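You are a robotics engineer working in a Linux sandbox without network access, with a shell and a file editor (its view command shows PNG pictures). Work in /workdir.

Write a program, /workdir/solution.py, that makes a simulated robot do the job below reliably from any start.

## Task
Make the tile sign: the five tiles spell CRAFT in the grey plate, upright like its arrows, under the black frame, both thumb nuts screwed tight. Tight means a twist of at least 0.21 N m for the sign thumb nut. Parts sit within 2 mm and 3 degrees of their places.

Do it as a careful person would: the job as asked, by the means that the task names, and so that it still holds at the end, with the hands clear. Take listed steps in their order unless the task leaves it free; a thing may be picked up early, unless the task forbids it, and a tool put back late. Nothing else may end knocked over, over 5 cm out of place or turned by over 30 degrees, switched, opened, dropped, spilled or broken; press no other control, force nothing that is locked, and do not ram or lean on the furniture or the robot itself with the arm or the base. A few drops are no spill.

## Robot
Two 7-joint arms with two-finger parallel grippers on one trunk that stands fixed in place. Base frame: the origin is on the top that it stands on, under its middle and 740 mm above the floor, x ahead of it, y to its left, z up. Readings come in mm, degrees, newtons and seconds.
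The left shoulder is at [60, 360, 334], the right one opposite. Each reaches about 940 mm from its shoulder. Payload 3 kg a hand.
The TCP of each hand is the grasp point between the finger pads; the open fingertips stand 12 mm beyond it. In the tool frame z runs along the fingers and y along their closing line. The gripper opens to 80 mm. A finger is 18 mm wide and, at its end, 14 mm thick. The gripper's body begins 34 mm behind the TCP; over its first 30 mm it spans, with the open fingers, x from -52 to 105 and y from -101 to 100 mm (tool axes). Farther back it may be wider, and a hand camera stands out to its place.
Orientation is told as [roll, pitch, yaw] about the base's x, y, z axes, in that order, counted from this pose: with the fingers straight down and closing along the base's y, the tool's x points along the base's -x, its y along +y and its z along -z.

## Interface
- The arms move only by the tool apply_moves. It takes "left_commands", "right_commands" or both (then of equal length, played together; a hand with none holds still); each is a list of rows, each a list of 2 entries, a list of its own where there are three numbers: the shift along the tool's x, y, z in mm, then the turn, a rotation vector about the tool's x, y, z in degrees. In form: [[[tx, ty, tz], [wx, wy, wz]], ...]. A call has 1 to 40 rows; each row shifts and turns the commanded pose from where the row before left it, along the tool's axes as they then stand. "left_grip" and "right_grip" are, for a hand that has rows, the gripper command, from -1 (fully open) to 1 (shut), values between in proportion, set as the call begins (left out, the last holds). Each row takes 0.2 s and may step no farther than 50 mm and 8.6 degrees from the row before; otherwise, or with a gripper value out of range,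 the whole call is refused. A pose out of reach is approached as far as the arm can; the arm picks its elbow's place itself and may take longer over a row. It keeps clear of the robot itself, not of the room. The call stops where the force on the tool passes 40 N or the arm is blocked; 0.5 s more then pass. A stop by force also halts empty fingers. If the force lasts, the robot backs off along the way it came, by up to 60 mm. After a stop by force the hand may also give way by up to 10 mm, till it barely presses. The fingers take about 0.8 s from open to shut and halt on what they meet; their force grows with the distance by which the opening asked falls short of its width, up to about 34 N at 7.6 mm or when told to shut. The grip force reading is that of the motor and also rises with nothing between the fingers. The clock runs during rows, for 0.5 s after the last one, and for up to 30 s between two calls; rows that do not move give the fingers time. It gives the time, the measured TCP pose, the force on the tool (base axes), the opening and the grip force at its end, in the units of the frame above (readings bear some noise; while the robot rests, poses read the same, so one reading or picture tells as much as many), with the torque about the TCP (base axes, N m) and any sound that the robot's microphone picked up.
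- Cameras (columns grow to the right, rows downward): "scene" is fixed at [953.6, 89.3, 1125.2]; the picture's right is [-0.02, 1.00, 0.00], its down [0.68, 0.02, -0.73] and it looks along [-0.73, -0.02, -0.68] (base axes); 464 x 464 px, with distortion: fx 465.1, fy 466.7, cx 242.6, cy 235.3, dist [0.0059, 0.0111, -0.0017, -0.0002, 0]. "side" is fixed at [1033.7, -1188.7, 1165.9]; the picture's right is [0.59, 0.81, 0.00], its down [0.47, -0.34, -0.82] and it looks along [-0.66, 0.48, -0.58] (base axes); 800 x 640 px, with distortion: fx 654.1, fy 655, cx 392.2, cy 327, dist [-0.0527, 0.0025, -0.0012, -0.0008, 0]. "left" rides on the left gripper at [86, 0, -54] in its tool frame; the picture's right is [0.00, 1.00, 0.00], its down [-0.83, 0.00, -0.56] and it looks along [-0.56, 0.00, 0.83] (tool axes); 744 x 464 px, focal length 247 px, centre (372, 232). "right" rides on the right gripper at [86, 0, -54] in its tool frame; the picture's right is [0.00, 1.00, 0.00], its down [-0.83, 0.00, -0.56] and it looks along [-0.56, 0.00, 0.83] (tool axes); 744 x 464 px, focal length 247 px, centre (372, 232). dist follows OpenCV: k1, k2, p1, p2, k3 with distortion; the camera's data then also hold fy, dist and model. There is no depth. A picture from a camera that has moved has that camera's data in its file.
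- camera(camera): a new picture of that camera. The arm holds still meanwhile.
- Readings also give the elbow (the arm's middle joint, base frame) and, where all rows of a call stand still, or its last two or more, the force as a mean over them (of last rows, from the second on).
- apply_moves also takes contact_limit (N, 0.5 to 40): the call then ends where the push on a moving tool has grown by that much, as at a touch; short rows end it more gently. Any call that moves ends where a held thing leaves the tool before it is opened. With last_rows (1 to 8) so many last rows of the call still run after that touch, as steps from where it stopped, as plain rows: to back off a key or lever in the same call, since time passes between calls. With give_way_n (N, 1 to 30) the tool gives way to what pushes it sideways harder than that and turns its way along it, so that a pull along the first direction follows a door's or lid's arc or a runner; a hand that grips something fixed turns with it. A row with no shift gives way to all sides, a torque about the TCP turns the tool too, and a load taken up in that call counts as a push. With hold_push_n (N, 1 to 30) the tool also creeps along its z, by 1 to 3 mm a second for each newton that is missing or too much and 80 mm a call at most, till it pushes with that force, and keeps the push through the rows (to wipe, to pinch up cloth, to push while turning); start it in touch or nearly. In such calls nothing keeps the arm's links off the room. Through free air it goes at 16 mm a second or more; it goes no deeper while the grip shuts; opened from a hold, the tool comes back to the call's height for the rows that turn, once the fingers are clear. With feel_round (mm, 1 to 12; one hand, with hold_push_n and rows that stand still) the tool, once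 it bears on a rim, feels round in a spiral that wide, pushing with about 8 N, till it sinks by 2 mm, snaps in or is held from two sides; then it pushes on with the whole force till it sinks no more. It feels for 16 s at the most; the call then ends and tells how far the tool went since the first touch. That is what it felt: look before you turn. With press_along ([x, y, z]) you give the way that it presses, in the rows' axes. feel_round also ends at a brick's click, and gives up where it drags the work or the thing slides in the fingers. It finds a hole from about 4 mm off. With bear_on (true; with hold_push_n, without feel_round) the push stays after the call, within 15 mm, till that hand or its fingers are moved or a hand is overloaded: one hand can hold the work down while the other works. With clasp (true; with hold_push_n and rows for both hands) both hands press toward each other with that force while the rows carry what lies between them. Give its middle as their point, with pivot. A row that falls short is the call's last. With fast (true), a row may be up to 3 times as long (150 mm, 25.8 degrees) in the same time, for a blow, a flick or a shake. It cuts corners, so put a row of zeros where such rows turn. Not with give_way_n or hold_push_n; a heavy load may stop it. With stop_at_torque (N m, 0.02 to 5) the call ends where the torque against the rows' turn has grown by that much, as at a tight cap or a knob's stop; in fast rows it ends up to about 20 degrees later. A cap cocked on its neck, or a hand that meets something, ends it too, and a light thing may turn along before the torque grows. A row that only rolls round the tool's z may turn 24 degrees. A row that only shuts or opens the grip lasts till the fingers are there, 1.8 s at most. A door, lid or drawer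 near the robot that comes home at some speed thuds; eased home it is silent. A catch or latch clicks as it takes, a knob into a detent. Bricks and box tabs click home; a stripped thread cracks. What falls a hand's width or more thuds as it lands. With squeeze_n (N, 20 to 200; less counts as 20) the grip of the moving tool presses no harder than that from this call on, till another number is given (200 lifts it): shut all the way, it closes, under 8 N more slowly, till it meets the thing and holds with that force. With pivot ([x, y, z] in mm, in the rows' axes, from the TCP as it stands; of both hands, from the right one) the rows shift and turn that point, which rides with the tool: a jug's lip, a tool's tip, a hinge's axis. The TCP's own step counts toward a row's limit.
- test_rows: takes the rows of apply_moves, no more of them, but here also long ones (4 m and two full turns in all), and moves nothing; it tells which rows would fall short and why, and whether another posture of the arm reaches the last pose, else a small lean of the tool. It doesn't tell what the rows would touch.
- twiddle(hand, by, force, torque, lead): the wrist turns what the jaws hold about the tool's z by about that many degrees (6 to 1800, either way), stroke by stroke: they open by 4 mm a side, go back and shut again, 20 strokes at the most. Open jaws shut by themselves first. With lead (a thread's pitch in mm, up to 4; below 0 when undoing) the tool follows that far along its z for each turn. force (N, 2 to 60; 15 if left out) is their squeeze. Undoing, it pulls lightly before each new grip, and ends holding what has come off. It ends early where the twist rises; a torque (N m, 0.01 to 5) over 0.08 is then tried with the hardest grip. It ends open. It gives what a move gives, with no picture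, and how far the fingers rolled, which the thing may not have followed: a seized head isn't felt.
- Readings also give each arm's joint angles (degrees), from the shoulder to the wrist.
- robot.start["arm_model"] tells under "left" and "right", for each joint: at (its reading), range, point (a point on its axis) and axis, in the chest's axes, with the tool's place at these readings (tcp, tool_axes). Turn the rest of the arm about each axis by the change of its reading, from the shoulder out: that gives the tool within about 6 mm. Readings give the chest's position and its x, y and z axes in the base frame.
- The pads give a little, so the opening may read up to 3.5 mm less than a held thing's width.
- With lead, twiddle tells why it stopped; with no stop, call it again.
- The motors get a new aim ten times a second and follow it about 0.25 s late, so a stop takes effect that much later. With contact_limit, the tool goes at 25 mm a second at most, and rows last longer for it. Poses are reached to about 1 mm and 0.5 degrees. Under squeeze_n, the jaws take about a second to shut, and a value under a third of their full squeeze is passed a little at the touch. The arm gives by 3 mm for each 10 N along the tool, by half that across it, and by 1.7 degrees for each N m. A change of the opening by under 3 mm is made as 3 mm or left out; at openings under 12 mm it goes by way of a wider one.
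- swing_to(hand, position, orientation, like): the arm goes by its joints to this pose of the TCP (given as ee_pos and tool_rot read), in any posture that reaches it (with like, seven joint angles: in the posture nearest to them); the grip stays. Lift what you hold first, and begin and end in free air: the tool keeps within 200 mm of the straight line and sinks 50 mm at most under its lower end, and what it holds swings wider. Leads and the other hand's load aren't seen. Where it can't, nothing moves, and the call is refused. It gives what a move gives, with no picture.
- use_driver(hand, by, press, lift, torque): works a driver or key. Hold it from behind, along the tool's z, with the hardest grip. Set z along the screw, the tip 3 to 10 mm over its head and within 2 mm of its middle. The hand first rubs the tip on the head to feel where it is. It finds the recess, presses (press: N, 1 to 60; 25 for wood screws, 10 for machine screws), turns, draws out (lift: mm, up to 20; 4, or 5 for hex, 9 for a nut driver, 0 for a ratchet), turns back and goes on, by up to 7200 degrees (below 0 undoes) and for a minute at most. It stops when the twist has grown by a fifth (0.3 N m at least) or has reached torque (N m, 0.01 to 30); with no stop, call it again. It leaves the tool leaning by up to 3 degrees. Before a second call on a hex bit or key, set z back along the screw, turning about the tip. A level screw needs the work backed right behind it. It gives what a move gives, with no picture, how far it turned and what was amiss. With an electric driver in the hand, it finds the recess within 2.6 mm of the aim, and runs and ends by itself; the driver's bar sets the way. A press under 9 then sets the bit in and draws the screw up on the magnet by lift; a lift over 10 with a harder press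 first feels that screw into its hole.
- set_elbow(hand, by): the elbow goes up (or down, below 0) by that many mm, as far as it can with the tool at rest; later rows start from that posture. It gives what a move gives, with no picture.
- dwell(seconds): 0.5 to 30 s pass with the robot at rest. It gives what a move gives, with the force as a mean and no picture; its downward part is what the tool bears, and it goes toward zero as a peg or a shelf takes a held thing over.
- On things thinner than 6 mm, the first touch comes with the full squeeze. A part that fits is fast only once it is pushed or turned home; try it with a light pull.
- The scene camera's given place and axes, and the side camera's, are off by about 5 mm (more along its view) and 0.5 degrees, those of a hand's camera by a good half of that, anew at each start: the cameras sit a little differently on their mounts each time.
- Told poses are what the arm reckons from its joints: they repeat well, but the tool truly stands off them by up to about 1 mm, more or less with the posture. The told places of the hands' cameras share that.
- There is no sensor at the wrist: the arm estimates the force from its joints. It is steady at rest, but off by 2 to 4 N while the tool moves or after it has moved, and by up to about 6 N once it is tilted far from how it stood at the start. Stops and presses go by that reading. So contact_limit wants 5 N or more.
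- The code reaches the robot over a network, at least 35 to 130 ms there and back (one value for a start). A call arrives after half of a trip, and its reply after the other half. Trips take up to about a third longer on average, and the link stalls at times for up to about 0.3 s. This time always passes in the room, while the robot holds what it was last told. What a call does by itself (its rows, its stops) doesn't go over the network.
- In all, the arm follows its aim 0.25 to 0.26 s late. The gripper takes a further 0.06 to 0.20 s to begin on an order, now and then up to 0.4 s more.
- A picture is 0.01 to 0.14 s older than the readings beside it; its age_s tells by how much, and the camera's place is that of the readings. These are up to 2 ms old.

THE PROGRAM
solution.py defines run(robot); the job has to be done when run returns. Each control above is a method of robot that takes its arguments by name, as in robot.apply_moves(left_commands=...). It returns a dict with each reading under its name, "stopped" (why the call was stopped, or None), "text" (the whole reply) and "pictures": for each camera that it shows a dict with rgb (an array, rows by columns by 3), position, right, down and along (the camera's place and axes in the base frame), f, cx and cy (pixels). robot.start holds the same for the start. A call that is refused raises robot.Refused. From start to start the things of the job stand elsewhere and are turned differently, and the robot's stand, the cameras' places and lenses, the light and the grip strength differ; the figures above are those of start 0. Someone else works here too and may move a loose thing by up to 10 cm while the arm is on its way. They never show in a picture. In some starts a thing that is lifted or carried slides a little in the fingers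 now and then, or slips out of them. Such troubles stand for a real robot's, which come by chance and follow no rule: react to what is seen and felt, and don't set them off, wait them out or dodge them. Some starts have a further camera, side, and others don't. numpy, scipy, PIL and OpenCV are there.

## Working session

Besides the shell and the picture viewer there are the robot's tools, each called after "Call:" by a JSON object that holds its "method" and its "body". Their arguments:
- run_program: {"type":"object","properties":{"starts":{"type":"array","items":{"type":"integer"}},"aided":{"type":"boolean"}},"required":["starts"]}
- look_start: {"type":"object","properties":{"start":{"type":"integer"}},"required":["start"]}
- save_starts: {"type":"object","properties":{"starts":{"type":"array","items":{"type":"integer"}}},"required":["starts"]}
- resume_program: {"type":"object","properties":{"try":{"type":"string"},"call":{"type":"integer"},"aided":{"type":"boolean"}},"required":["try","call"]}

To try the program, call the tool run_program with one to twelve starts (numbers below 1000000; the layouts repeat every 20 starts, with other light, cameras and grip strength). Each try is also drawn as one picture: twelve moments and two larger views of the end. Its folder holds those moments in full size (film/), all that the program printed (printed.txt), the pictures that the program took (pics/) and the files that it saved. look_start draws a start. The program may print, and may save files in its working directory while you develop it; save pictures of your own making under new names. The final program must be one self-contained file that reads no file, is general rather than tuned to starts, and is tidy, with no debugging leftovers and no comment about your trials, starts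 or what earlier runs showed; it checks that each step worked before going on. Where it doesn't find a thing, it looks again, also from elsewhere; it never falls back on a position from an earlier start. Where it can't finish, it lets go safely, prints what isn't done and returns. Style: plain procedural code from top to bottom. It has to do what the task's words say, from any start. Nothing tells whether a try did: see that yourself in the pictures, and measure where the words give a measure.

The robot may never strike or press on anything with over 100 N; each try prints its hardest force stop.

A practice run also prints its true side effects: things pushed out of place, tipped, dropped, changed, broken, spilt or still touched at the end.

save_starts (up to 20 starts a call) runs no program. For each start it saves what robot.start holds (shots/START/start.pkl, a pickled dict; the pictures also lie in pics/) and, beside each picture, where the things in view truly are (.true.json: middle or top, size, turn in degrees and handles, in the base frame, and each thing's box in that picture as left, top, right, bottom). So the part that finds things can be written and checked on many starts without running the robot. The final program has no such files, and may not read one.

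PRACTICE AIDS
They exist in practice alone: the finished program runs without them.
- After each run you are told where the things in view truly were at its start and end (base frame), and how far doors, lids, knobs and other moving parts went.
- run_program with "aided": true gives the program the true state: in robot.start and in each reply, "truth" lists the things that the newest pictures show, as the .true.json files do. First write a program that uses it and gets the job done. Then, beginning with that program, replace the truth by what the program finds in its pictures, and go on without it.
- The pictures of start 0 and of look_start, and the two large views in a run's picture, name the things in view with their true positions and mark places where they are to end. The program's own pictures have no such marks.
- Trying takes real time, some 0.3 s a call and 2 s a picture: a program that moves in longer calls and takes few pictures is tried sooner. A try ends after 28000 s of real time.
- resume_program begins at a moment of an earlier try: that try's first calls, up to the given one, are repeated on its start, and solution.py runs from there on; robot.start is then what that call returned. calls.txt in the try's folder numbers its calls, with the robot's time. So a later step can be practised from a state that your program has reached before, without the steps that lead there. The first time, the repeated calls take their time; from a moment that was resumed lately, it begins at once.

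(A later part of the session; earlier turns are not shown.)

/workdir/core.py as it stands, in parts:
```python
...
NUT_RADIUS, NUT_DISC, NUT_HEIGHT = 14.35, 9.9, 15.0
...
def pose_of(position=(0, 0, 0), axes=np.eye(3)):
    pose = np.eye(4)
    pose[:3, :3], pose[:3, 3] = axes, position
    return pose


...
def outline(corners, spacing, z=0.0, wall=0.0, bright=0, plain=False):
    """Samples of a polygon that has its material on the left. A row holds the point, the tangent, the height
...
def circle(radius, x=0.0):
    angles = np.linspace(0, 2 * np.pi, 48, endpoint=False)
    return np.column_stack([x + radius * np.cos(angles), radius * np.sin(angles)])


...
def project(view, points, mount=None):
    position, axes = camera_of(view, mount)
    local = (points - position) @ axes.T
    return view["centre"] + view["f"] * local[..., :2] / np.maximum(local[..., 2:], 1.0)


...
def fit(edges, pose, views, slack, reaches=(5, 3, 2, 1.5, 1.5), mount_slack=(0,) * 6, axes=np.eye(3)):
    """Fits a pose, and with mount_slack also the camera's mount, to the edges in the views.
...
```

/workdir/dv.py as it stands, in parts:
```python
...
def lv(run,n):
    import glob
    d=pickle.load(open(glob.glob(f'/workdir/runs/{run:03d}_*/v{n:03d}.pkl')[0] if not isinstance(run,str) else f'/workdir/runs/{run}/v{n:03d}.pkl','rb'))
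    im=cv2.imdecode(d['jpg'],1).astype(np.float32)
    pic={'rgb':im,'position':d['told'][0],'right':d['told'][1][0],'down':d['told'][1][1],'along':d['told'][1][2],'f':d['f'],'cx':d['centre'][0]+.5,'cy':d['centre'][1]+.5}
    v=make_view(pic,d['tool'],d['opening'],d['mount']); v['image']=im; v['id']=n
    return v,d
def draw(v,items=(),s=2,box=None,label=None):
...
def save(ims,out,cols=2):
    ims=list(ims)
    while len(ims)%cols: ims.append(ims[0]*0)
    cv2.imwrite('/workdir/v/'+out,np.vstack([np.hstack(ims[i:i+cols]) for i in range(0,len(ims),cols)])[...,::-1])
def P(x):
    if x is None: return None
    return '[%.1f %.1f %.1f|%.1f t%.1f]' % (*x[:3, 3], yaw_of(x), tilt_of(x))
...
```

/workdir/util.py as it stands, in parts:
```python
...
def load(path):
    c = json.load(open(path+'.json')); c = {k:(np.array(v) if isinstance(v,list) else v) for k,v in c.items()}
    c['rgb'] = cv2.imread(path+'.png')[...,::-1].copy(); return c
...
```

```bash
cd /workdir && python3 an.py 036 && ./seg 036_start129 '>bring  second' 'END' 190 | head -150
```

```text
036_start121 ready:!calibrate | R:refused*5 | A:refused*5,DROP,!lay_tile,down | T:down | frame:repick,sink0.4,sink0.2 | first:sink3.0 | t-first:tw*3 | second:repick,refused*5,sink3.0 | t-second:tw
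036_start126 R:!see_in_hand | T:!see_in_hand | frame:sink0.2,sink0.4 | first:sink2.9 | t-first:tw*8 | second:sink3.5 | t-second:tw*3
036_start129 R:!see_in_hand | A:!see_in_hand | F:DROP,!lay_tile,down,unseen*3,survey | T:!see_in_hand | frame:sink-0.3,sink0.5 | first:sink3.1 | t-first:tw*3 | second:down,DROP,!see_in_hand*3,!set_nut,down,sink1.2,repick*3,unseen*2,!see_in_hand*3,!set_nut,down,sink0.2,repick,unseen*2,repick*2,unseen,repick*3,!see_in_hand*3,!set_nut,down,sink2.3,repick,!see_in_hand*3,!set_nut,down,sink2.0,unseen*2,repick,unseen*2,repick,unseen*2,repick*2,unseen,repick
036_start130 C:refused*4,!see_in_hand | R:!see_in_hand | A:!see_in_hand | F:refused*5,!see_in_hand | T:!see_in_hand | frame:sink0.4,sink0.0 | first:sink2.6 | t-first:tw*3 | second:sink2.7 | t-second:tw
036_start131 A:!see_in_hand | F:refused*6,!see_in_hand | T:!see_in_hand,!see_plate | frame:sink0.6,sink0.3*2 | first:sink3.3 | t-first:tw*7 | second:sink3.6 | t-second:tw*4
036_start132 A:!see_in_hand | F:refused*7,!see_in_hand | T:!see_in_hand | frame:sink-0.1,sink0.1 | first:sink2.5 | t-first:tw*4 | second:sink3.3 | t-second:tw
036_start135 A:DROP,!lay_tile,down | F:DROP,!lay_tile,down | T:!see_in_hand | frame:sink-0.3,sink0.4 | first:sink2.1 | t-first:tw*3 | second:sink3.2 | t-second:tw*5
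036_start139 C:down | R:!see_in_hand | A:repick,survey,refused*6 | T:down | frame:repick,sink0.4,sink0.1 | first:sink3.3 | t-first:tw*8 | second:down,sink2.8*2 | t-second:tw
>bring  second nut  
 >pick_up  second nut
   #306 449s l apply T[392.5 -122.3 134.7|-25.6 t0.1] w40.9 q [ 64  23  -9 120   6  38  26] F [-0.3, -1.3, -1.5] G0  
   #307 452s l swing T[430.0 390.7 540.5|0.1 t0.2] w40.9 q [ -4 -32   0 119   0  93  -4] F [-0.1, -1.8, -1.0] G0  
  choose_grasp  second nut = (right T[-0.9 2.4 4.7|-69.3 t12.3] False) 
  #309 453s r apply T[429.8 -390.2 539.9|-0.0 t0.1] w41.0 q [ -4 -32   0 119   0  93  -4] F [-0.8, 0.3, -0.9] G0  
  #310 455s r swing T[381.2 -407.5 134.9|-66.9 t30.1] w41.0 q [-11  -4  -7 156  28  52  27] F [-0.4, -0.9, 0.3] G0  
  #312 456s r apply T[381.1 -407.4 65.9|-66.6 t30.0] w41.0 q [-10  10  -5 154  37  43  18] F [-0.1, -1.2, 0.4] G0  
  spot  second nut v313 [ 371.68 -384.23   19.31] 25 = P[371.6 -384.7 19.1|1.4 t44.5] 
  #315 458s r apply T[384.4 -409.4 65.6|-65.3 t32.1] w41.0 q [-10  11  -6 152  34  46  19] F [-0.6, -0.1, -0.2] G0  
  #317 460s r apply T[375.1 -393.0 36.3|-65.3 t32.1] w41.0 q [-10  16  -4 153  39  41  16] F [-0.7, -1.6, 0.9] G0  
  #318 461s r apply T[371.8 -385.6 23.9|-65.3 t32.1] w41.0 q [-10  18  -2 153  42  39  14] F [1.2, -0.6, 0.5] G0  
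  #319 462s r apply T[371.8 -385.7 24.0|-65.3 t32.1] w28.4 q [-10  18  -2 153  42  39  14] F [1.2, -0.5, 0.6] G45 [] 
 pick_up  = (right False) 
 >set_down  right
  #321 464s r apply T[444.6 -247.6 66.2|-42.6 t21.4] w0.0 q [  7  15   6 145  26  37  31] F [-0.8, -0.7, 0.6] G25  ST 10 (right hand): the held thing left the tool; the commanded pose is now
  #322 466s r apply T[444.1 -247.4 66.1|-42.6 t21.3] w12.1 q [  7  14   6 146  26  36  31] F [-1.2, -1.4, 0.6] G0  
  #323 466s r apply T[453.6 -255.1 95.5|-42.7 t21.3] w12.1 q [  6  10   4 145  24  41  33] F [-0.6, -0.3, -0.5] G0  
 set_down  = None 
 spot  second nut v324 [ 444.47 -247.6    18.  ] 25 = None 
 spot  second nut v324 [ 444.47 -247.6    18.  ] 140 = P[424.1 -198.5 13.8|-0.0 t0.0] 
 >pick_up  second nut
  choose_grasp  second nut = (right T[0.0 0.0 3.0|60.0 t0.0] True) 
  #326 468s r apply T[453.9 -255.3 96.0|-42.6 t21.3] w41.9 q [  6  10   4 145  24  41  33] F [-0.2, 0.1, -0.3] G0  
  #327 470s r apply T[453.6 -255.1 134.7|-42.6 t21.2] w41.9 q [  6   4   4 145  22  47  35] F [0.5, -0.4, 0.4] G0  
  #328 472s r swing T[424.3 -197.7 134.8|60.2 t0.3] w41.9 q [ 13  -2  11 157   2  25 -37] F [-0.5, -1.5, 0.4] G0  
  #330 473s r apply T[423.5 -198.7 66.5|60.0 t0.2] w41.9 q [ 14  11   9 156  -6  13 -32] F [-0.8, -0.7, 0.4] G0  
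  spot  second nut v331 [ 424.14 -198.54   13.77] 25 = P[424.2 -199.7 10.8|0.0 t0.0] 
  #333 475s r apply T[424.4 -199.7 66.4|60.0 t0.3] w41.9 q [ 13  11   9 156  -6  13 -32] F [-0.6, -0.8, -0.3] G0  
  #335 477s r apply T[423.9 -199.7 28.0|60.1 t0.3] w41.9 q [ 17  19   5 154 -10   7 -29] F [-0.3, -0.3, 1.4] G0  
  #336 478s r apply T[424.6 -200.0 14.0|60.0 t0.3] w41.9 q [ 18  22   3 153 -11   5 -28] F [-0.6, 0.1, 2.4] G0  
  #337 479s r apply T[424.6 -200.1 14.1|60.0 t0.3] w28.4 q [ 18  22   3 153 -11   5 -28] F [-0.4, 0.0, 2.4] G44 [] 
 pick_up  = (right True) 
 >set_nut  right
   #339 484s r apply T[408.5 198.5 78.1|147.5 t0.1] w28.4 q [ 33  43  28 101 -28  43 -73] F [-0.4, -1.9, 0.2] G45  
   see_in_hand  right v340 = False T[-0.1 -0.1 3.3|60.0 t0.0]
   see_plate  v340 = True P[402.4 37.4 11.3|87.0 t0.0]
   #342 487s r apply T[408.9 198.2 77.7|97.5 t0.2] w28.3 q [ 41  41  18 101 -19  41 -28] F [-0.3, -0.6, -0.6] G45  
   see_in_hand  right v343 = False T[-0.1 -0.1 3.3|60.0 t0.0]
   #345 490s r apply T[408.7 198.0 210.5|147.1 t0.1] w28.1 q [ 30  30  33 100 -19  55 -77] F [-0.7, -0.4, -3.0] G45  
   see_in_hand  right v346 = False T[-0.1 -0.1 3.3|60.0 t0.0]
  sight_load  right T[408.7 198.2 78.0|147.3 t0.0] = False 
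 set_nut  = False 
 >set_down  right
  #348 494s r apply T[525.3 160.2 66.0|147.1 t0.0] w28.1 q [ 28  50  25  89 -26  47 -85] F [-2.0, -0.1, -0.4] G46  
  #349 495s r apply T[525.2 159.2 34.4|147.1 t0.0] w28.1 q [ 28  53  24  88 -27  44 -84] F [-0.7, -1.3, 0.3] G45  
   #350 497s r apply T[524.9 160.3 16.5|147.1 t0.0] w28.1 q [ 29  55  23  87 -28  44 -84] F [0.1, -0.8, 2.3] G45  
  sink  right 15.31 = 1.19 
  #351 498s r apply T[525.2 160.3 15.4|147.1 t0.0] w40.1 q [ 29  55  23  87 -28  43 -84] F [0.4, 0.7, 1.0] G0  
  #352 499s r apply T[524.6 159.6 65.6|147.1 t0.0] w40.1 q [ 28  50  25  90 -26  47 -84] F [0.4, -0.1, -1.7] G0  
 set_down  = None 
 spot  second nut v353 [524.81 160.36  13.19] 25 = P[526.4 160.2 11.5|-0.0 t0.0] 
 >pick_up  second nut
   #354 501s r apply T[525.0 159.1 135.3|147.1 t0.0] w40.1 q [ 26  43  28  91 -23  52 -86] F [-0.4, 1.1, 0.1] G0  
   #355 504s r swing T[429.3 -389.9 539.8|0.0 t0.3] w40.1 q [ -5 -32   0 119   0  92  -5] F [0.9, -0.1, -0.7] G0  
  choose_grasp  second nut = (left T[0.0 0.0 3.0|-60.0 t0.0] True) 
  #357 505s l apply T[430.3 390.0 540.1|0.0 t0.2] w40.9 q [ -4 -32   0 119   0  93  -4] F [0.7, -1.2, -1.3] G0  
  #358 507s l swing T[526.1 160.4 134.7|-60.1 t0.2] w40.9 q [ 19  12   4 136  -2  32 -36] F [0.2, -0.6, 0.3] G0  
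  #360 508s l apply T[525.9 160.2 66.0|-60.1 t0.2] w40.9 q [ 20  22   3 135  -4  22 -34] F [-0.3, 0.6, -0.7] G0  
  spot  second nut v361 [526.35 160.2   11.49] 25 = None 
  spot  second nut v361 [526.35 160.2   11.49] 140 = P[571.8 196.2 11.4|0.0 t0.0] 
 pick_up  = None 
 >pick_up  second nut
  choose_grasp  second nut = (left T[0.0 0.0 3.0|-60.0 t0.0] True) 
  #363 510s l apply T[525.9 160.3 66.2|-60.0 t0.2] w40.9 q [ 20  22   3 135  -4  22 -34] F [-0.4, 0.6, -0.7] G0  
  #365 512s l apply T[571.7 195.8 66.2|-60.0 t0.1] w40.9 q [ 17  25   1 129  -1  25 -41] F [-0.1, -1.7, 1.2] G0  
  spot  second nut v366 [571.82 196.16  11.38] 25 = P[577.7 187.1 3.8|-0.1 t16.5] 
 pick_up  = None 
 >pick_up  second nut
  choose_grasp  second nut = (left T[0.0 0.0 5.0|-58.4 t0.0] True) 
  #368 513s l apply T[571.6 195.9 66.1|-60.0 t0.2] w40.9 q [ 17  25   1 129  -1  25 -41] F [-0.2, -1.7, 1.2] G0  
  #370 515s l apply T[586.8 171.8 66.2|-58.7 t16.4] w40.9 q [ 26  32  -4 114 -10  48 -29] F [-0.5, -0.7, 1.1] G0  
  spot  second nut v371 [577.67 187.13   3.84] 25 = P[572.6 195.8 12.4|-0.0 t5.9] 
 pick_up  = None 
 >pick_up  second nut
  choose_grasp  second nut = (left T[0.0 0.0 3.0|-90.0 t0.0] True) 
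  #373 517s l apply T[586.8 171.7 66.3|-58.7 t16.3] w40.9 q [ 26  32  -4 114 -10  48 -29] F [-0.5, -0.6, 1.0] G0  
  #375 519s l apply T[571.8 190.5 65.7|-90.1 t5.7] w40.9 q [ 16  26   2 127 -14  29 -60] F [1.0, -1.8, -1.6] G0  
  spot  second nut v376 [572.59 195.77  12.39] 25 = None 
  spot  second nut v376 [572.59 195.77  12.39] 140 = None 
  #378 523s l apply T[572.0 190.0 65.3|-40.1 t5.8] w40.9 q [ 22  27  -3 125  -1  34 -20] F [0.3, 0.4, -0.7] G0  
  spot  second nut v379 [572.59 195.77  12.39] 25 = None 
  spot  second nut v379 [572.59 195.77  12.39] 140 = None 
  #380 525s l apply T[571.6 190.6 135.3|-40.1 t5.7] w40.9 q [ 22  18  -3 126  -2  42 -20] F [-0.2, -1.3, -0.4] G0  
  #381 527s l swing T[571.5 190.3 210.1|-89.9 t5.7] w40.9 q [ 18   8   2 127  -8  46 -65] F [-0.1, -0.2, -0.6] G0  
  spot  second nut v382 [572.59 195.77  12.39] 25 = P[573.1 193.7 8.3|-0.0 t8.9] 
  #383 528s l swing T[570.8 185.3 135.0|-89.9 t9.0] w40.9 q [ 20  17   1 128 -16  37 -57] F [1.0, -0.2, 0.1] G0  
  #385 530s l apply T[570.4 184.7 65.9|-90.0 t9.0] w40.9 q [ 20  26   0 127 -18  29 -54] F [-0.2, -0.4, 0.4] G0  
  #387 531s l apply T[572.0 190.5 24.5|-90.0 t9.0] w40.9 q [ 20  32  -2 126 -20  24 -52] F [-1.2, -0.7, -0.5] G0  
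  #388 532s l apply T[572.9 192.0 14.9|-90.0 t9.0] w40.9 q [ 20  33  -2 125 -20  23 -52] F [-1.9, 0.2, 0.8] G0  ST 4 (left hand): 
  #389 534s l apply T[572.8 192.0 14.9|-90.0 t9.0] w28.4 q [ 20  33  -2 125 -20  23 -52] F [-1.8, -0.1, 0.3] G45 [] 
 pick_up  = (left True) 
 >set_nut  left
   #391 537s l apply T[410.4 196.4 78.1|-33.0 t0.2] w28.4 q [ 26   8   0 158   1  14  -9] F [0.9, -1.0, -0.7] G45  
   see_in_hand  left v392 = False T[0.0 -0.7 6.8|-90.0 t0.0]
   see_plate  v392 = True P[401.9 37.9 11.2|87.0 t0.0]
   #394 540s l apply T[410.5 196.5 77.6|-82.9 t0.1] w28.4 q [ 17   8   7 158  -4  15 -56] F [-0.4, 0.2, 0.2] G45  
   see_in_hand  left v395 = False T[0.0 -0.7 6.8|-90.0 t0.0]
   #397 543s l apply T[410.2 197.2 210.7|-33.1 t0.3] w28.4 q [ 16 -17  10 157   4  40 -11] F [1.7, 0.1, -1.1] G45  
   see_in_hand  left v398 = False T[0.0 -0.7 6.8|-90.0 t0.0]
  sight_load  left T[410.7 197.2 78.0|-33.0 t0.0] = False 
 set_nut  = False 
 >set_down  left
  #400 546s l apply T[524.9 158.0 65.7|-33.2 t0.3] w28.4 q [ 15  22   7 135  -8  22  -4] F [0.1, -0.2, 1.0] G45  
  #401 547s l apply T[524.6 158.4 37.9|-33.2 t0.1] w28.4 q [ 18  26   5 134  -7  19  -5] F [0.3, -0.3, -0.4] G45  
   #402 549s l apply T[525.6 158.0 19.0|-33.2 t0.1] w28.4 q [ 18  30   4 133  -7  17  -4] F [0.4, -0.3, 0.3] G45  
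  sink  left 18.81 = 0.19 
  #403 551s l apply T[525.6 158.1 19.0|-33.2 t0.1] w40.3 q [ 18  30   4 133  -7  17  -4] F [0.4, -0.3, 0.9] G0  
  #404 552s l apply T[524.4 158.5 66.1|-33.2 t0.1] w40.3 q [ 17  22   6 135  -6  23  -5] F [1.2, 0.1, 0.4] G0  
 set_down  = None 
 spot  second nut v405 [525.03 158.39  12.19] 25 = P[523.5 160.1 11.2|0.0 t0.0] 
 >pick_up  second nut
  choose_grasp  second nut = (left T[0.0 0.0 3.0|-60.0 t0.0] True) 
  #407 554s l apply T[524.6 158.4 66.0|-33.2 t0.1] w40.3 q [ 17  22   6 135  -6  23  -5] F [1.2, -0.4, 0.4] G0  
  #409 556s l apply T[523.1 159.2 66.0|-60.1 t0.2] w40.3 q [ 10  22  12 136 -11  23 -29] F [0.7, -1.2, -0.8] G0  
  spot  second nut v410 [523.48 160.12  11.23] 25 = P[529.0 150.8 3.7|-0.0 t17.2] 
 pick_up  = None 
 >pick_up  second nut
  choose_grasp  second nut = (left T[0.0 0.0 5.0|-59.5 t0.0] True) 
  #412 557s l apply T[523.1 159.1 66.1|-60.0 t0.2] w40.3 q [ 10  22  11 136 -11  23 -29] F [0.9, -1.4, -0.7] G0  
  #414 559s l apply T[538.2 133.1 66.1|-59.5 t17.2] w40.3 q [ 20  29   7 119 -17  48 -19] F [-0.6, -0.4, 0.4] G0  
  spot  second nut v415 [528.96 150.76   3.74] 25 = None 
  spot  second nut v415 [528.96 150.76   3.74] 140 = None 
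  #417 563s l apply T[537.9 133.5 66.1|-9.4 t17.2] w40.3 q [ 19  30   5 118   3  49  12] F [-0.9, -1.0, -0.8] G0  
  spot  second nut v418 [528.96 150.76   3.74] 25 = None 
  spot  second nut v418 [528.96 150.76   3.74] 140 = None 
  #419 565s l apply T[537.7 133.2 135.5|-9.5 t17.1] w40.3 q [ 19  22   5 118   3  57  13] F [-0.5, -1.5, -0.7] G0  
  #420 566s l swing T[538.6 134.1 210.1|-59.6 t17.1] w40.3 q [ 24  13   4 118 -11  64 -26] F [0.7, 0.0, 0.1] G0  
  spot  second nut v421 [528.96 150.76   3.74] 25 = P[524.6 158.6 7.5|0.0 t0.0] 
 pick_up  = None 
 >pick_up  second nut
  choose_grasp  second nut = (left T[0.0 0.0 3.0|-60.0 t0.0] True) 
  #423 568s l apply T[538.6 133.9 209.9|-59.4 t17.1] w40.3 q [ 24  13   4 118 -11  64 -25] F [0.7, 0.1, 0.0] G0  
  #424 569s l swing T[524.3 158.3 134.9|-59.8 t0.1] w40.3 q [ 18  12   5 136  -2  32 -35] F [0.7, -2.5, 0.7] G0  
  #426 571s l apply T[524.4 158.9 66.0|-59.8 t0.2] w40.3 q [ 21  22   2 135  -2  23 -35] F [0.2, 0.2, -0.1] G0  
  spot  second nut v427 [524.61 158.57   7.5 ] 25 = P[529.3 150.6 3.1|-0.0 t15.8] 
 pick_up  = None 
 >pick_up  second nut
  choose_grasp  second nut = (left T[0.0 0.0 5.0|-59.8 t0.0] True) 
  #429 572s l apply T[524.7 158.8 66.0|-59.8 t0.1] w40.3 q [ 21  22   2 135  -2  23 -35] F [0.7, 0.0, 0.1] G0  
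  #431 574s l apply T[537.8 135.5 66.0|-59.7 t15.6] w40.3 q [ 30  28  -3 121 -10  45 -24] F [0.7, 0.2, -1.4] G0  
  spot  second nut v432 [529.28 150.65   3.11] 25 = None 
  spot  second nut v432 [529.28 150.65   3.11] 140 = None 
  #434 578s l apply T[537.8 135.2 65.8|-9.7 t15.7] w40.3 q [ 29  29  -5 119   8  48   8] F [-1.4, -0.1, -0.4] G0  
  spot  second nut v435 [529.28 150.65   3.11] 25 = P[523.5 159.4 11.9|-0.0 t0.0] 
 pick_up  = None 
 >pick_up  second nut
  choose_grasp  second nut = (left T[0.0 0.0 3.0|-60.0 t0.0] True) 
  #437 579s l apply T[537.8 135.2 65.9|-9.8 t15.6] w40.3 q [ 29  29  -5 119   8  48   8] F [-1.4, -0.1, -0.3] G0  
  #439 582s l apply T[523.1 159.6 65.8|-59.9 t0.1] w40.3 q [ 20  22   3 136  -2  22 -35] F [-0.9, 0.7, 0.4] G0  
```

View /workdir/runs/036_start129/film.png

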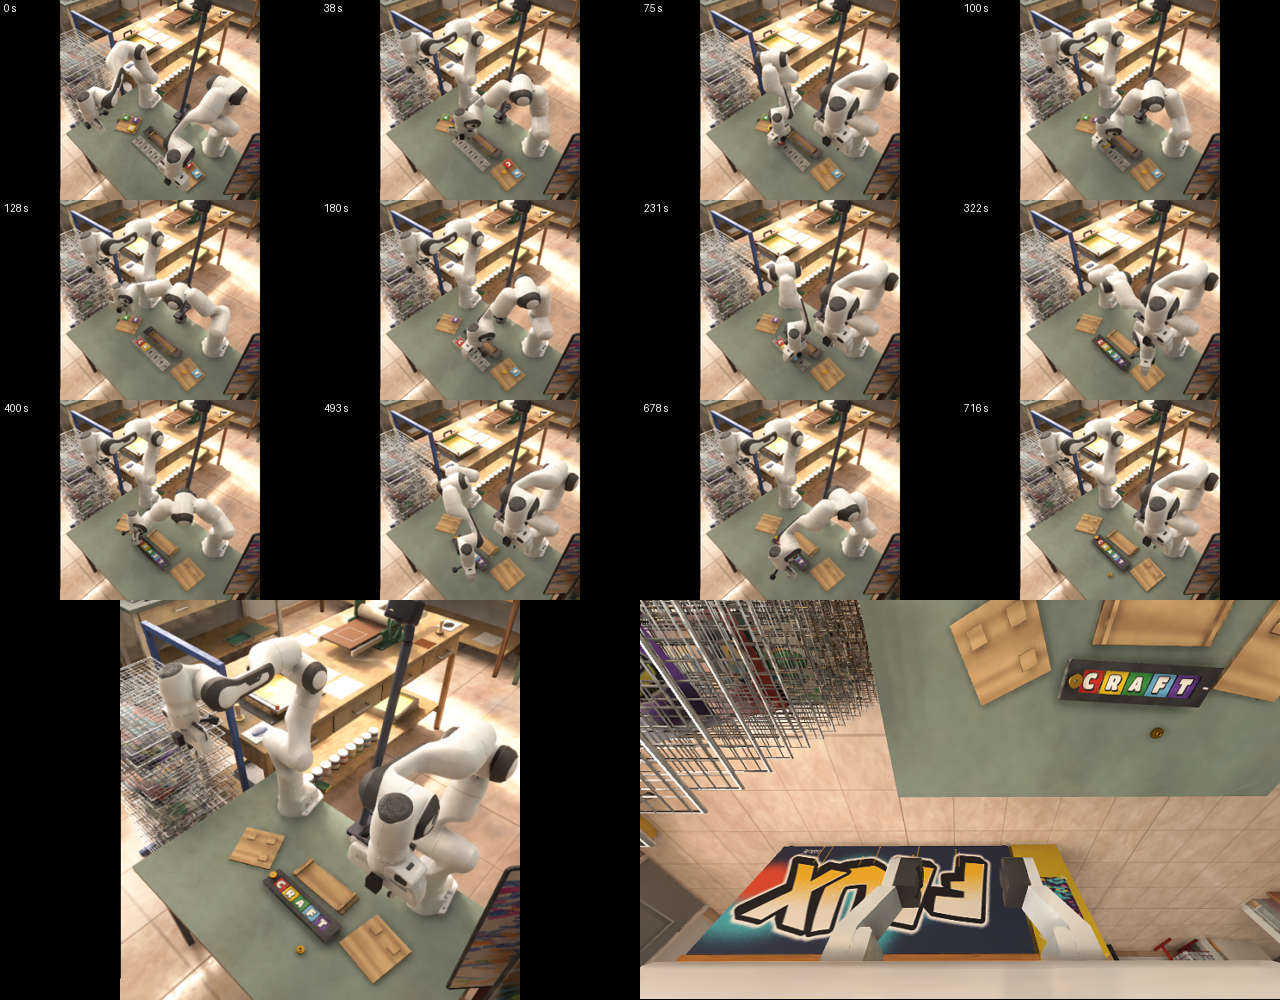

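```bash
cd /workdir && cat dv.py && ./seg 036_start129 '#44[0-9]' 'END' 170 | grep -n "ST \|STOP\|sink\|40 N" | head; grep -n "40 N\|passed\|blocked" runs/036_start129/printed.txt | cut -c1-260 | head; python3 - <<'EOF'
import pickle,cv2,numpy as np
ims=[]
for n in (313,331,340,353,361,366,376,392):
    v=pickle.load(open('/workdir/runs/036_start129/v%03d.pkl'%n,'rb'))
    im=cv2.imdecode(v['jpg'],1)[...,::-1]
    c=im[150:390,252:492]
    c=cv2.resize(c,None,fx=1.6,fy=1.6,interpolation=cv2.INTER_CUBIC)
    c=np.ascontiguousarray(c); cv2.putText(c,str(n),(5,20),0,0.7,(0,0,255),2)
    ims.append(c)
cv2.imwrite('/workdir/o1.png',np.vstack([np.hstack(ims[:4]),np.hstack(ims[4:])]))
EOF
```

```text
import pickle,cv2,numpy as np,sys,os
exec(open('/workdir/core.py').read())
np.set_printoptions(suppress=True,precision=2,linewidth=200)
def lv(run,n):
    import glob
    d=pickle.load(open(glob.glob(f'/workdir/runs/{run:03d}_*/v{n:03d}.pkl')[0] if not isinstance(run,str) else f'/workdir/runs/{run}/v{n:03d}.pkl','rb'))
    im=cv2.imdecode(d['jpg'],1).astype(np.float32)
    pic={'rgb':im,'position':d['told'][0],'right':d['told'][1][0],'down':d['told'][1][1],'along':d['told'][1][2],'f':d['f'],'cx':d['centre'][0]+.5,'cy':d['centre'][1]+.5}
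    v=make_view(pic,d['tool'],d['opening'],d['mount']); v['image']=im; v['id']=n
    return v,d
def draw(v,items=(),s=2,box=None,label=None):
    im=np.clip(v['image'],0,255).astype(np.uint8)
    x0,y0,x1,y1=box or (0,0,im.shape[1],im.shape[0])
    im=cv2.resize(im[y0:y1,x0:x1],None,fx=s,fy=s,interpolation=cv2.INTER_CUBIC)
    for edges,pose in items:
        rows,hits,normals,found,sure,off=find_edges(v,edges,pose,3)
        px=project(v,carry(pose,rows[:,:3]))
        for p,f,su,o in zip(px,found,sure,off):
            c=(0,255,0) if f and abs(o)<0.9 else (255,0,0)
            if not su: c=(0,120,255) if c[0]==0 else (255,160,0)
            cv2.circle(im,tuple(int(round(t)) for t in ((p-(x0,y0)+.5)*s-.5)),1,c,-1)
    cv2.putText(im,label or 'v%d'%v['id'],(4,16),0,0.6,(255,255,0),2)
    return im
def save(ims,out,cols=2):
    ims=list(ims)
    while len(ims)%cols: ims.append(ims[0]*0)
    cv2.imwrite('/workdir/v/'+out,np.vstack([np.hstack(ims[i:i+cols]) for i in range(0,len(ims),cols)])[...,::-1])
def P(x):
    if x is None: return None
    return '[%.1f %.1f %.1f|%.1f t%.1f]' % (*x[:3, 3], yaw_of(x), tilt_of(x))
def withnow(v,d):
    job=d['job']; h=d['hand']
    job['now']={h+'_ee_pos':v['tool'][:3,3],h+'_tool_rot':Rotation.from_matrix(v['tool'][:3,:3]@DOWN).as_euler('xyz',degrees=True),h+'_gripper_width':d['opening']}
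    return job
28:   #469 612s l apply T[525.6 159.1 16.8|-33.3 t0.2] w28.1 q [ 19  30   3 133  -5  17  -7] F [0.0, 0.5, 1.1] G45  ST 7 (left hand): 
29:  sink  left 14.49 = 2.31 
66:   #503 652s r apply T[524.1 160.1 17.4|147.0 t2.2] w28.1 q [ 42  52   8  88 -13  40 -90] F [0.0, -1.2, 2.3] G45  ST 7 (right hand): 
67:  sink  right 15.38 = 2.02 
172:   #107 150s l apply T[400.0 36.2 23.7|-92.6 t0.1] w53.3 q [ 24  27  15 140 -26  16 -30] E [247 254 580] F [1.0, 0.3, -0.2] M-0.25 G45  STOP stopped in row 5 (left hand): the force on the tool passed its limit at 40 N (the readings are from after the 
```

View /workdir/o1.png

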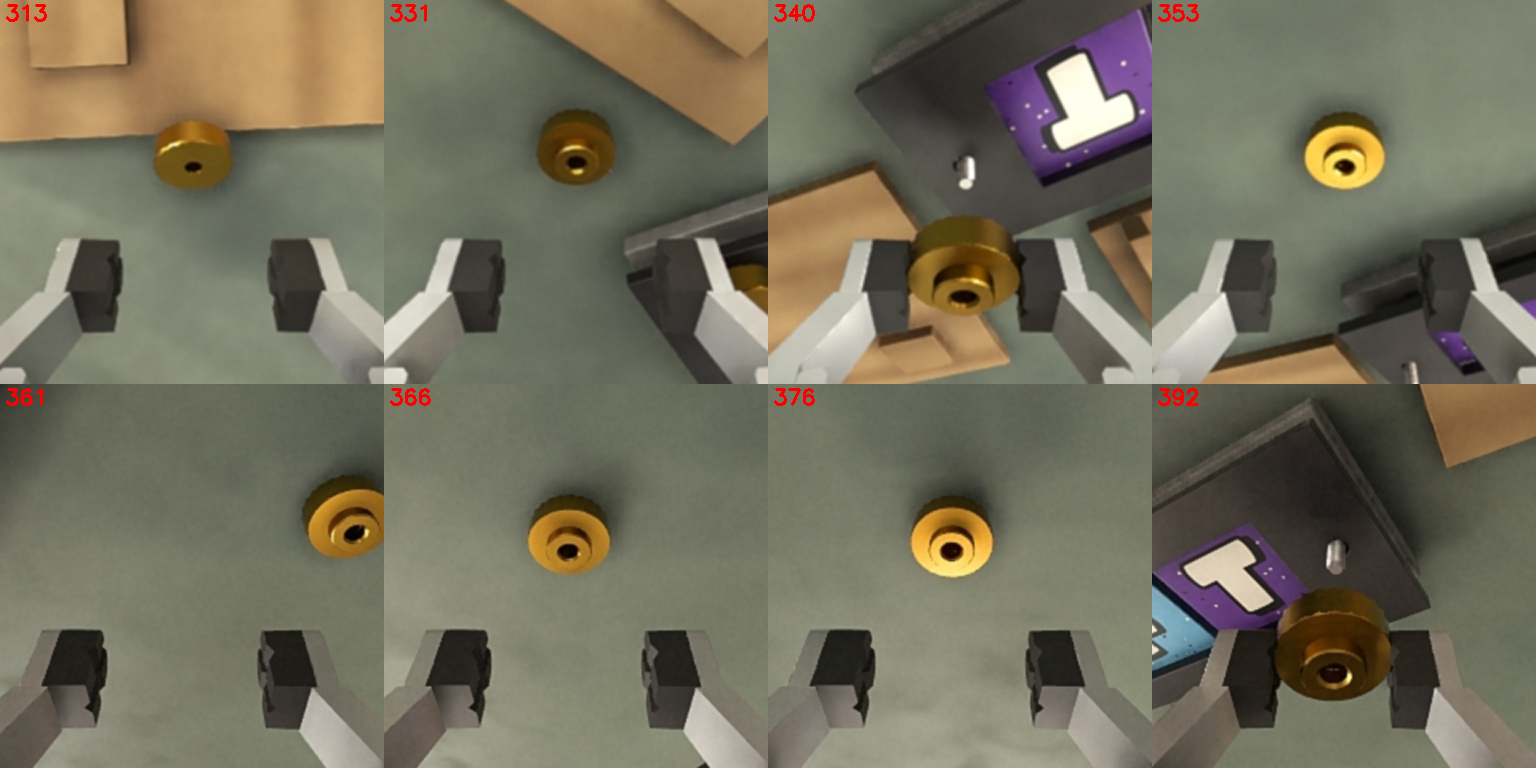

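```bash
cd /workdir && sed -n '150,200p' runs/036_start129/printed.txt | sed 's/ E \[[^]]*\]//' | cut -c1-210; grep -n "calibrate" runs/036_start121/printed.txt | cut -c1-200; sed -n '1,75p' runs/036_start121/printed.txt | grep -v "#" | cut -c1-150
```

```text
  #95 134s l apply T[311.8 -351.2 28.0|26.4 t0.2] w65.2 q [71 61 -1 68  0 51 97] F [0.4, -2.0, 0.2] M0.10 G0  
  #96 136s l apply T[311.3 -351.2 27.4|25.9 t0.2] w53.3 q [71 61  0 68  0 51 96] F [0.1, -0.7, 0.8] M0.11 G45 [] 
 pick_up  = (left True) 
 >lay_tile  left
   #98 140s l apply T[400.3 38.5 66.3|-92.9 t0.1] w53.3 q [ 19  20  21 142 -20  20 -35] F [0.0, -1.8, -1.1] M-0.22 G45  
    fit fitted (v99) P[401.5 38.7 63.3|87.1 t0.8] 1.00 11
    fit fitted (v99) P[407.4 65.3 63.5|87.1 t43.4] 0.17 5
    fit fitted (v99) P[394.2 65.9 63.5|87.1 t43.5] 0.31 9
    fit fitted (v99) P[421.2 63.9 63.6|87.1 t39.4] 0.00 0
    fit fitted (v99) P[392.3 59.8 57.6|87.1 t43.6] 0.31 9
    fit fitted (v99) P[403.3 59.1 57.4|87.1 t43.5] 0.17 5
    fit fitted (v99) P[415.2 58.5 57.2|87.1 t44.0] 0.07 2
   see_in_hand  left v99 = False T[0.1 -0.0 3.1|180.0 t0.0]
   see_plate  v99 = True P[400.5 37.8 11.0|87.1 t0.0]
   #101 143s l apply T[400.2 37.8 65.6|-143.0 t0.2] w53.3 q [  9  22  30 141 -30  22 -78] F [0.4, -0.7, -1.4] M-0.04 G45  
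    fit fitted (v102) P[401.9 38.4 63.0|37.0 t0.2] 1.00 29
   see_in_hand  left v102 = True T[-1.7 0.6 2.6|180.0 t0.0]
   #104 146s l apply T[400.1 37.9 65.8|-93.1 t0.1] w53.3 q [ 19  20  21 142 -20  20 -35] F [0.8, -0.1, -1.4] M0.05 G45  
  sight_load  left T[400.2 37.9 66.0|-92.9 t0.0] = True 
   #105 147s l apply T[400.0 35.8 39.2|-91.7 t0.1] w53.3 q [ 22  24  17 141 -24  17 -31] F [-0.4, -1.3, 0.0] M0.03 G45  
   #106 148s l apply T[399.9 36.4 35.9|-92.6 t0.1] w53.3 q [ 22  25  17 140 -24  17 -31] F [0.0, 0.5, 1.0] M-0.02 G45  
  line_up  left T[399.9 36.2 35.5|-92.9 t0.0] = None 
   #107 150s l apply T[400.0 36.2 23.7|-92.6 t0.1] w53.3 q [ 24  27  15 140 -26  16 -30] F [1.0, 0.3, -0.2] M-0.25 G45  STOP stopped in row 5 (left hand): the force on the tool passed its limit at 40 N (the rea
  sink  left 23.05 7 = 0.65 
  #108 151s l apply T[400.1 36.2 23.7|-92.6 t0.1] w65.2 q [ 24  27  15 140 -26  16 -30] F [0.8, 0.0, 0.6] M-0.24 G0  
  #109 152s l apply T[399.5 36.2 66.1|-92.6 t0.1] w65.2 q [ 19  20  21 142 -20  21 -34] F [0.3, 0.4, -1.0] M-0.41 G0  
 lay_tile  = True 
  spot  A v110 [400.63  37.88  21.1 ] 20 = P[401.3 37.2 20.3|87.4 t0.0] 
  see_plate  v110 = True P[401.3 37.9 10.9|87.0 t0.0]
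 check_tile  left A = True 
bring  = True 
>bring  F  
 >pick_up  F
  choose_grasp  F = (left T[0.0 0.0 3.5|180.0 t0.0] True) 
  #112 154s l apply T[399.7 36.0 65.9|-92.6 t0.1] w65.2 q [ 19  20  21 142 -20  21 -34] F [0.4, 0.3, -1.0] M-0.41 G0  
  #113 155s l apply T[399.2 37.0 135.2|-92.6 t0.1] w65.2 q [ 13   8  29 144  -8  29 -43] F [-1.3, -0.8, -2.4] M-0.03 G0  
  #114 159s l swing T[300.5 398.9 134.7|-99.3 t0.1] w65.2 q [  75   14  -94  155 -149  -30   34] F [0.5, -1.2, -0.1] M-0.16 G0  
  #116 161s l apply T[300.5 398.4 66.2|-99.3 t0.1] w65.2 q [  33   17  -56  158 -128  -18    9] F [-0.4, -1.4, 0.6] M-0.03 G0  
  spot  F v117 [300.81 398.37  20.99] 25 = P[303.9 396.6 24.8|80.0 t0.0] 
  #119 162s l apply T[303.5 396.5 66.1|-99.8 t0.1] w65.2 q [  33   18  -55  158 -128  -19    9] F [-0.4, -0.6, 0.0] M-0.09 G0  
  #121 164s l apply T[303.3 396.5 41.4|-99.8 t0.1] w65.2 q [  16   18  -40  160 -117  -13   -5] F [0.4, -0.7, 0.6] M-0.05 G0  
  #122 165s l apply T[304.2 396.2 28.1|-99.8 t0.0] w65.2 q [  -3   18  -23  161 -112   -8  -12] F [0.2, 0.2, 1.3] M0.11 G0  
  #123 167s l apply T[304.3 396.2 28.2|-99.8 t0.1] w53.3 q [  -3   18  -23  161 -112   -8  -12] F [0.2, 0.1, 1.5] M0.12 G45 [] 
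 pick_up  = (left True) 
 >lay_tile  left
   #124 168s l apply T[303.6 397.0 135.3|-99.8 t0.2] w27.7 q [  75   17  -95  156 -144  -31   28] F [-1.5, 0.0, -1.8] M-0.20 G0  STOP stopped in row 3 (left hand): the held thing left the tool; the commanded po
   #125 173s l swing T[404.2 95.2 134.7|-92.9 t0.1] w0.0 q [ 42   3  -4 150   0  27 -56] F [0.6, -0.2, -0.3] M-0.13 G34  
   #127 174s l apply T[404.7 95.5 66.1|-92.9 t0.2] w0.0 q [ 37  15   0 149  -1  16 -55] F [-0.9, 0.8, 0.6] M0.04 G35  
  sight_load  left T[404.3 95.5 66.0|-93.0 t0.0] = False 
 lay_tile  = False 
 >set_down  left
19:>calibrate  left
29:calibrate  = False (array([0., 0., 0., 0., 0., 0.]), 'P[387.5 -9.3 11.3|91.4 t0.1]')
34:>calibrate  left
43: fit calibrate (v17 v19 v21 v23) P[388.6 -65.6 11.0|91.5 t0.0] 0.96 540
44: fit calibrate (v17 v19 v21 v23) P[390.1 -123.6 11.0|91.4 t0.0] 0.70 480
45: fit calibrate (v17 v19 v21 v23) P[387.1 -7.6 11.0|91.5 t0.0] 0.74 448
46:calibrate  = True (array([-1.38,  1.48, -1.17, -0.06,  0.06,  0.05]), 'P[388.6 -65.6 11.0|91.5 t0.0]')
47:>calibrate  right
57: fit calibrate (v26 v28 v30 v32) P[388.3 -65.2 11.0|91.5 t0.0] 0.95 435
58: fit calibrate (v26 v28 v30 v32) P[389.9 -123.2 11.0|91.6 t0.0] 0.86 350
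59: fit calibrate (v26 v28 v30 v32) P[386.8 -7.2 11.0|91.5 t0.0] 0.82 396
60:calibrate  = True (array([ 2.64, -0.39,  2.33, -0.26, -0.01,  0.1 ]), 'P[388.3 -65.2 11.0|91.5 t0.0]')
>survey  (plate frame C R A F T first nut second nut)
 spot  plate v2 (390 300.00 11.00) 300 0 = P[387.5 -9.3 11.3|91.4 t0.1] 
 spot  frame v2 (390 300.00 22) 300 0 = None 
 spot  C v2 (390 300.00 22) 300 0 = P[319.4 182.7 21.6|13.4 t0.0] 
 spot  R v2 (390 300.00 22) 300 0 = None 
 spot  A v2 (390 300.00 22) 300 0 = None 
 spot  F v2 (390 300.00 22) 300 0 = P[298.1 270.5 22.3|103.7 t0.0] 
 spot  T v2 (390 300.00 22) 300 0 = None 
 spot  first nut v2 (390 300.00 22) 300 0 = P[404.4 314.1 17.6|-0.0 t0.0] 
 spot  second nut v2 (390 300.00 22) 300 0 = None 
 spot  frame v4 (390 -300.00 22) 300 0 = P[252.4 -82.1 26.2|92.8 t0.0] 
 spot  R v4 (390 -300.00 22) 300 0 = P[345.5 -362.9 22.1|88.2 t0.0] 
 spot  A v4 (390 -300.00 22) 300 0 = P[251.7 -452.3 22.8|178.8 t0.0] 
 spot  T v4 (390 -300.00 22) 300 0 = P[253.6 -360.7 22.9|88.0 t0.0] 
 spot  second nut v4 (390 -300.00 22) 300 0 = P[357.7 -475.9 22.8|-0.0 t0.0] 
survey  = True 
>calibrate  left
 spot  plate v7 [387.5   -9.3   11.32] 40 = None 
 spot  plate v9 [387.5   -9.3   11.32] 40 = None 
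 spot  plate v11 [387.5   -9.3   11.32] 40 = None 
 spot  plate v13 [387.5   -9.3   11.32] 40 = P[388.3 -7.0 9.4|91.5 t0.1] 
calibrate  = False (array([0., 0., 0., 0., 0., 0.]), 'P[387.5 -9.3 11.3|91.4 t0.1]')
>survey  (plate)
 spot  plate v15 (390 30.00 11.00) 300 0 = P[388.3 -68.0 9.9|91.5 t0.3] 
survey  = True 
>calibrate  left
 spot  plate v17 [388.31 -68.01   9.89] 40 = P[389.5 -66.9 9.3|91.6 t0.3] 
 spot  plate v19 [388.31 -68.01   9.89] 40 = P[387.4 -66.5 9.3|91.4 t0.1] 
 spot  plate v21 [388.31 -68.01   9.89] 40 = P[387.5 -64.3 9.3|91.4 t0.2] 
 spot  plate v23 [388.31 -68.01   9.89] 40 = P[390.0 -64.6 9.4|91.5 t0.2] 
 fit calibrate (v17 v19 v21 v23) P[388.6 -65.6 11.0|91.5 t0.0] 0.96 540
 fit calibrate (v17 v19 v21 v23) P[390.1 -123.6 11.0|91.4 t0.0] 0.70 480
 fit calibrate (v17 v19 v21 v23) P[387.1 -7.6 11.0|91.5 t0.0] 0.74 448
calibrate  = True (array([-1.38,  1.48, -1.17, -0.06,  0.06,  0.05]), 'P[388.6 -65.6 11.0|91.5 t0.0]')
>calibrate  right
 spot  plate v26 [388.62 -65.63  11.  ] 40 = P[386.4 -63.4 13.6|91.4 t0.2] 
 spot  plate v28 [388.62 -65.63  11.  ] 40 = P[390.3 -63.2 13.5|91.4 t0.1] 
 spot  plate v30 [388.62 -65.63  11.  ] 40 = P[389.7 -67.3 13.6|91.3 t0.1] 
 spot  plate v32 [388.62 -65.63  11.  ] 40 = P[386.4 -66.7 13.7|91.3 t0.2] 
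 fit calibrate (v26 v28 v30 v32) P[388.3 -65.2 11.0|91.5 t0.0] 0.95 435
 fit calibrate (v26 v28 v30 v32) P[389.9 -123.2 11.0|91.6 t0.0] 0.86 350
 fit calibrate (v26 v28 v30 v32) P[386.8 -7.2 11.0|91.5 t0.0] 0.82 396
calibrate  = True (array([ 2.64, -0.39,  2.33, -0.26, -0.01,  0.1 ]), 'P[388.3 -65.2 11.0|91.5 t0.0]')
>bring  C  
 >pick_up  C
  choose_grasp  C = (right T[0.0 0.0 3.5|-0.0 t0.0] True) 
  spot  C v38 [319.38 182.67  21.59] 25 = P[321.0 186.3 24.7|13.9 t0.0] 
 pick_up  = (right True) 
 >lay_tile  right
    fit fitted (v47) P[391.5 -182.1 62.1|91.5 t0.4] 1.00 37
```

```bash
cd /workdir && mkdir -p v && cat > t70.py <<'EOF'
from dv import *
def under(rb,h,rh=3.2):
    return np.vstack([outline(circle(NUT_RADIUS), 2.0, wall=NUT_DISC), outline(circle(rb), 1.5, h, wall=h), outline(circle(rh)[::-1], 1.2, h, bright=1)])
start={331:(424.2,-199.7,10),353:(526.4,160.2,10),366:(572,196,10),376:(572,196,10),405:(523.5,160.1,10),410:(523.5,160.1,10)}
ims=[]
for n,p in start.items():
    v,d=lv('036_start129',n)
    res=[]
    for rb in (6.5,7,7.5,8):
        for h in (4,5,6):
            pose,_,s,c=fit(under(rb,h),pose_of(p),[v],(4,4,4,0,0,0),(4,3,2,1.5,1.5))
            res.append((round(s,2),rb,h,P(pose)))
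    print(n,sorted(res,reverse=True)[:4])
    pose,_,s,c=fit(under(7,5),pose_of(p),[v],(4,4,4,0,0,0),(4,3,2,1.5,1.5))
    px=project(v,pose[:3,3]).astype(int)
    ims.append(draw(v,[(under(7,5),pose)],s=6,box=(px[0]-40,px[1]-40,px[0]+40,px[1]+40)))
save(ims,'a.png',3)
EOF
python3 t70.py
```

```text
331 [(np.float64(0.88), 8, 4, '[424.2 -199.7 10.7|0.0 t0.0]'), (np.float64(0.72), 7.5, 4, '[424.1 -200.0 11.1|0.0 t0.0]'), (np.float64(0.71), 6.5, 4, '[424.2 -199.8 10.9|0.0 t0.0]'), (np.float64(0.69), 7, 4, '[424.2 -199.8 10.9|0.0 t0.0]')]
353 [(np.float64(0.74), 8, 4, '[526.3 160.2 11.5|0.0 t0.0]'), (np.float64(0.73), 7.5, 4, '[526.4 160.2 11.5|0.0 t0.0]'), (np.float64(0.66), 7, 4, '[526.4 160.2 11.6|0.0 t0.0]'), (np.float64(0.63), 8, 6, '[526.1 160.3 11.2|0.0 t0.0]')]
366 [(np.float64(0.86), 8, 4, '[572.4 196.7 11.5|0.0 t0.0]'), (np.float64(0.77), 7.5, 4, '[572.4 196.7 11.4|0.0 t0.0]'), (np.float64(0.7), 8, 6, '[572.6 196.5 11.2|0.0 t0.0]'), (np.float64(0.7), 7.5, 5, '[572.4 196.6 11.2|0.0 t0.0]')]
376 [(np.float64(0.77), 7.5, 6, '[572.9 197.1 12.0|0.0 t0.0]'), (np.float64(0.72), 8, 6, '[572.9 196.6 11.4|0.0 t0.0]'), (np.float64(0.72), 8, 4, '[572.9 197.0 12.1|0.0 t0.0]'), (np.float64(0.71), 7.5, 5, '[572.9 197.0 12.0|0.0 t0.0]')]
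405 [(np.float64(0.9), 8, 4, '[523.4 160.2 11.4|0.0 t0.0]'), (np.float64(0.76), 7.5, 4, '[523.4 160.1 11.3|0.0 t0.0]'), (np.float64(0.74), 8, 5, '[523.7 159.9 10.7|0.0 t0.0]'), (np.float64(0.74), 7.5, 5, '[523.4 160.1 11.3|0.0 t0.0]')]
410 [(np.float64(0.8), 7.5, 4, '[523.7 160.4 11.4|0.0 t0.0]'), (np.float64(0.79), 8, 4, '[523.7 160.4 11.4|0.0 t0.0]'), (np.float64(0.74), 7, 4, '[523.6 160.4 11.4|0.0 t0.0]'), (np.float64(0.7), 8, 6, '[523.8 160.1 11.0|0.0 t0.0]')]
```

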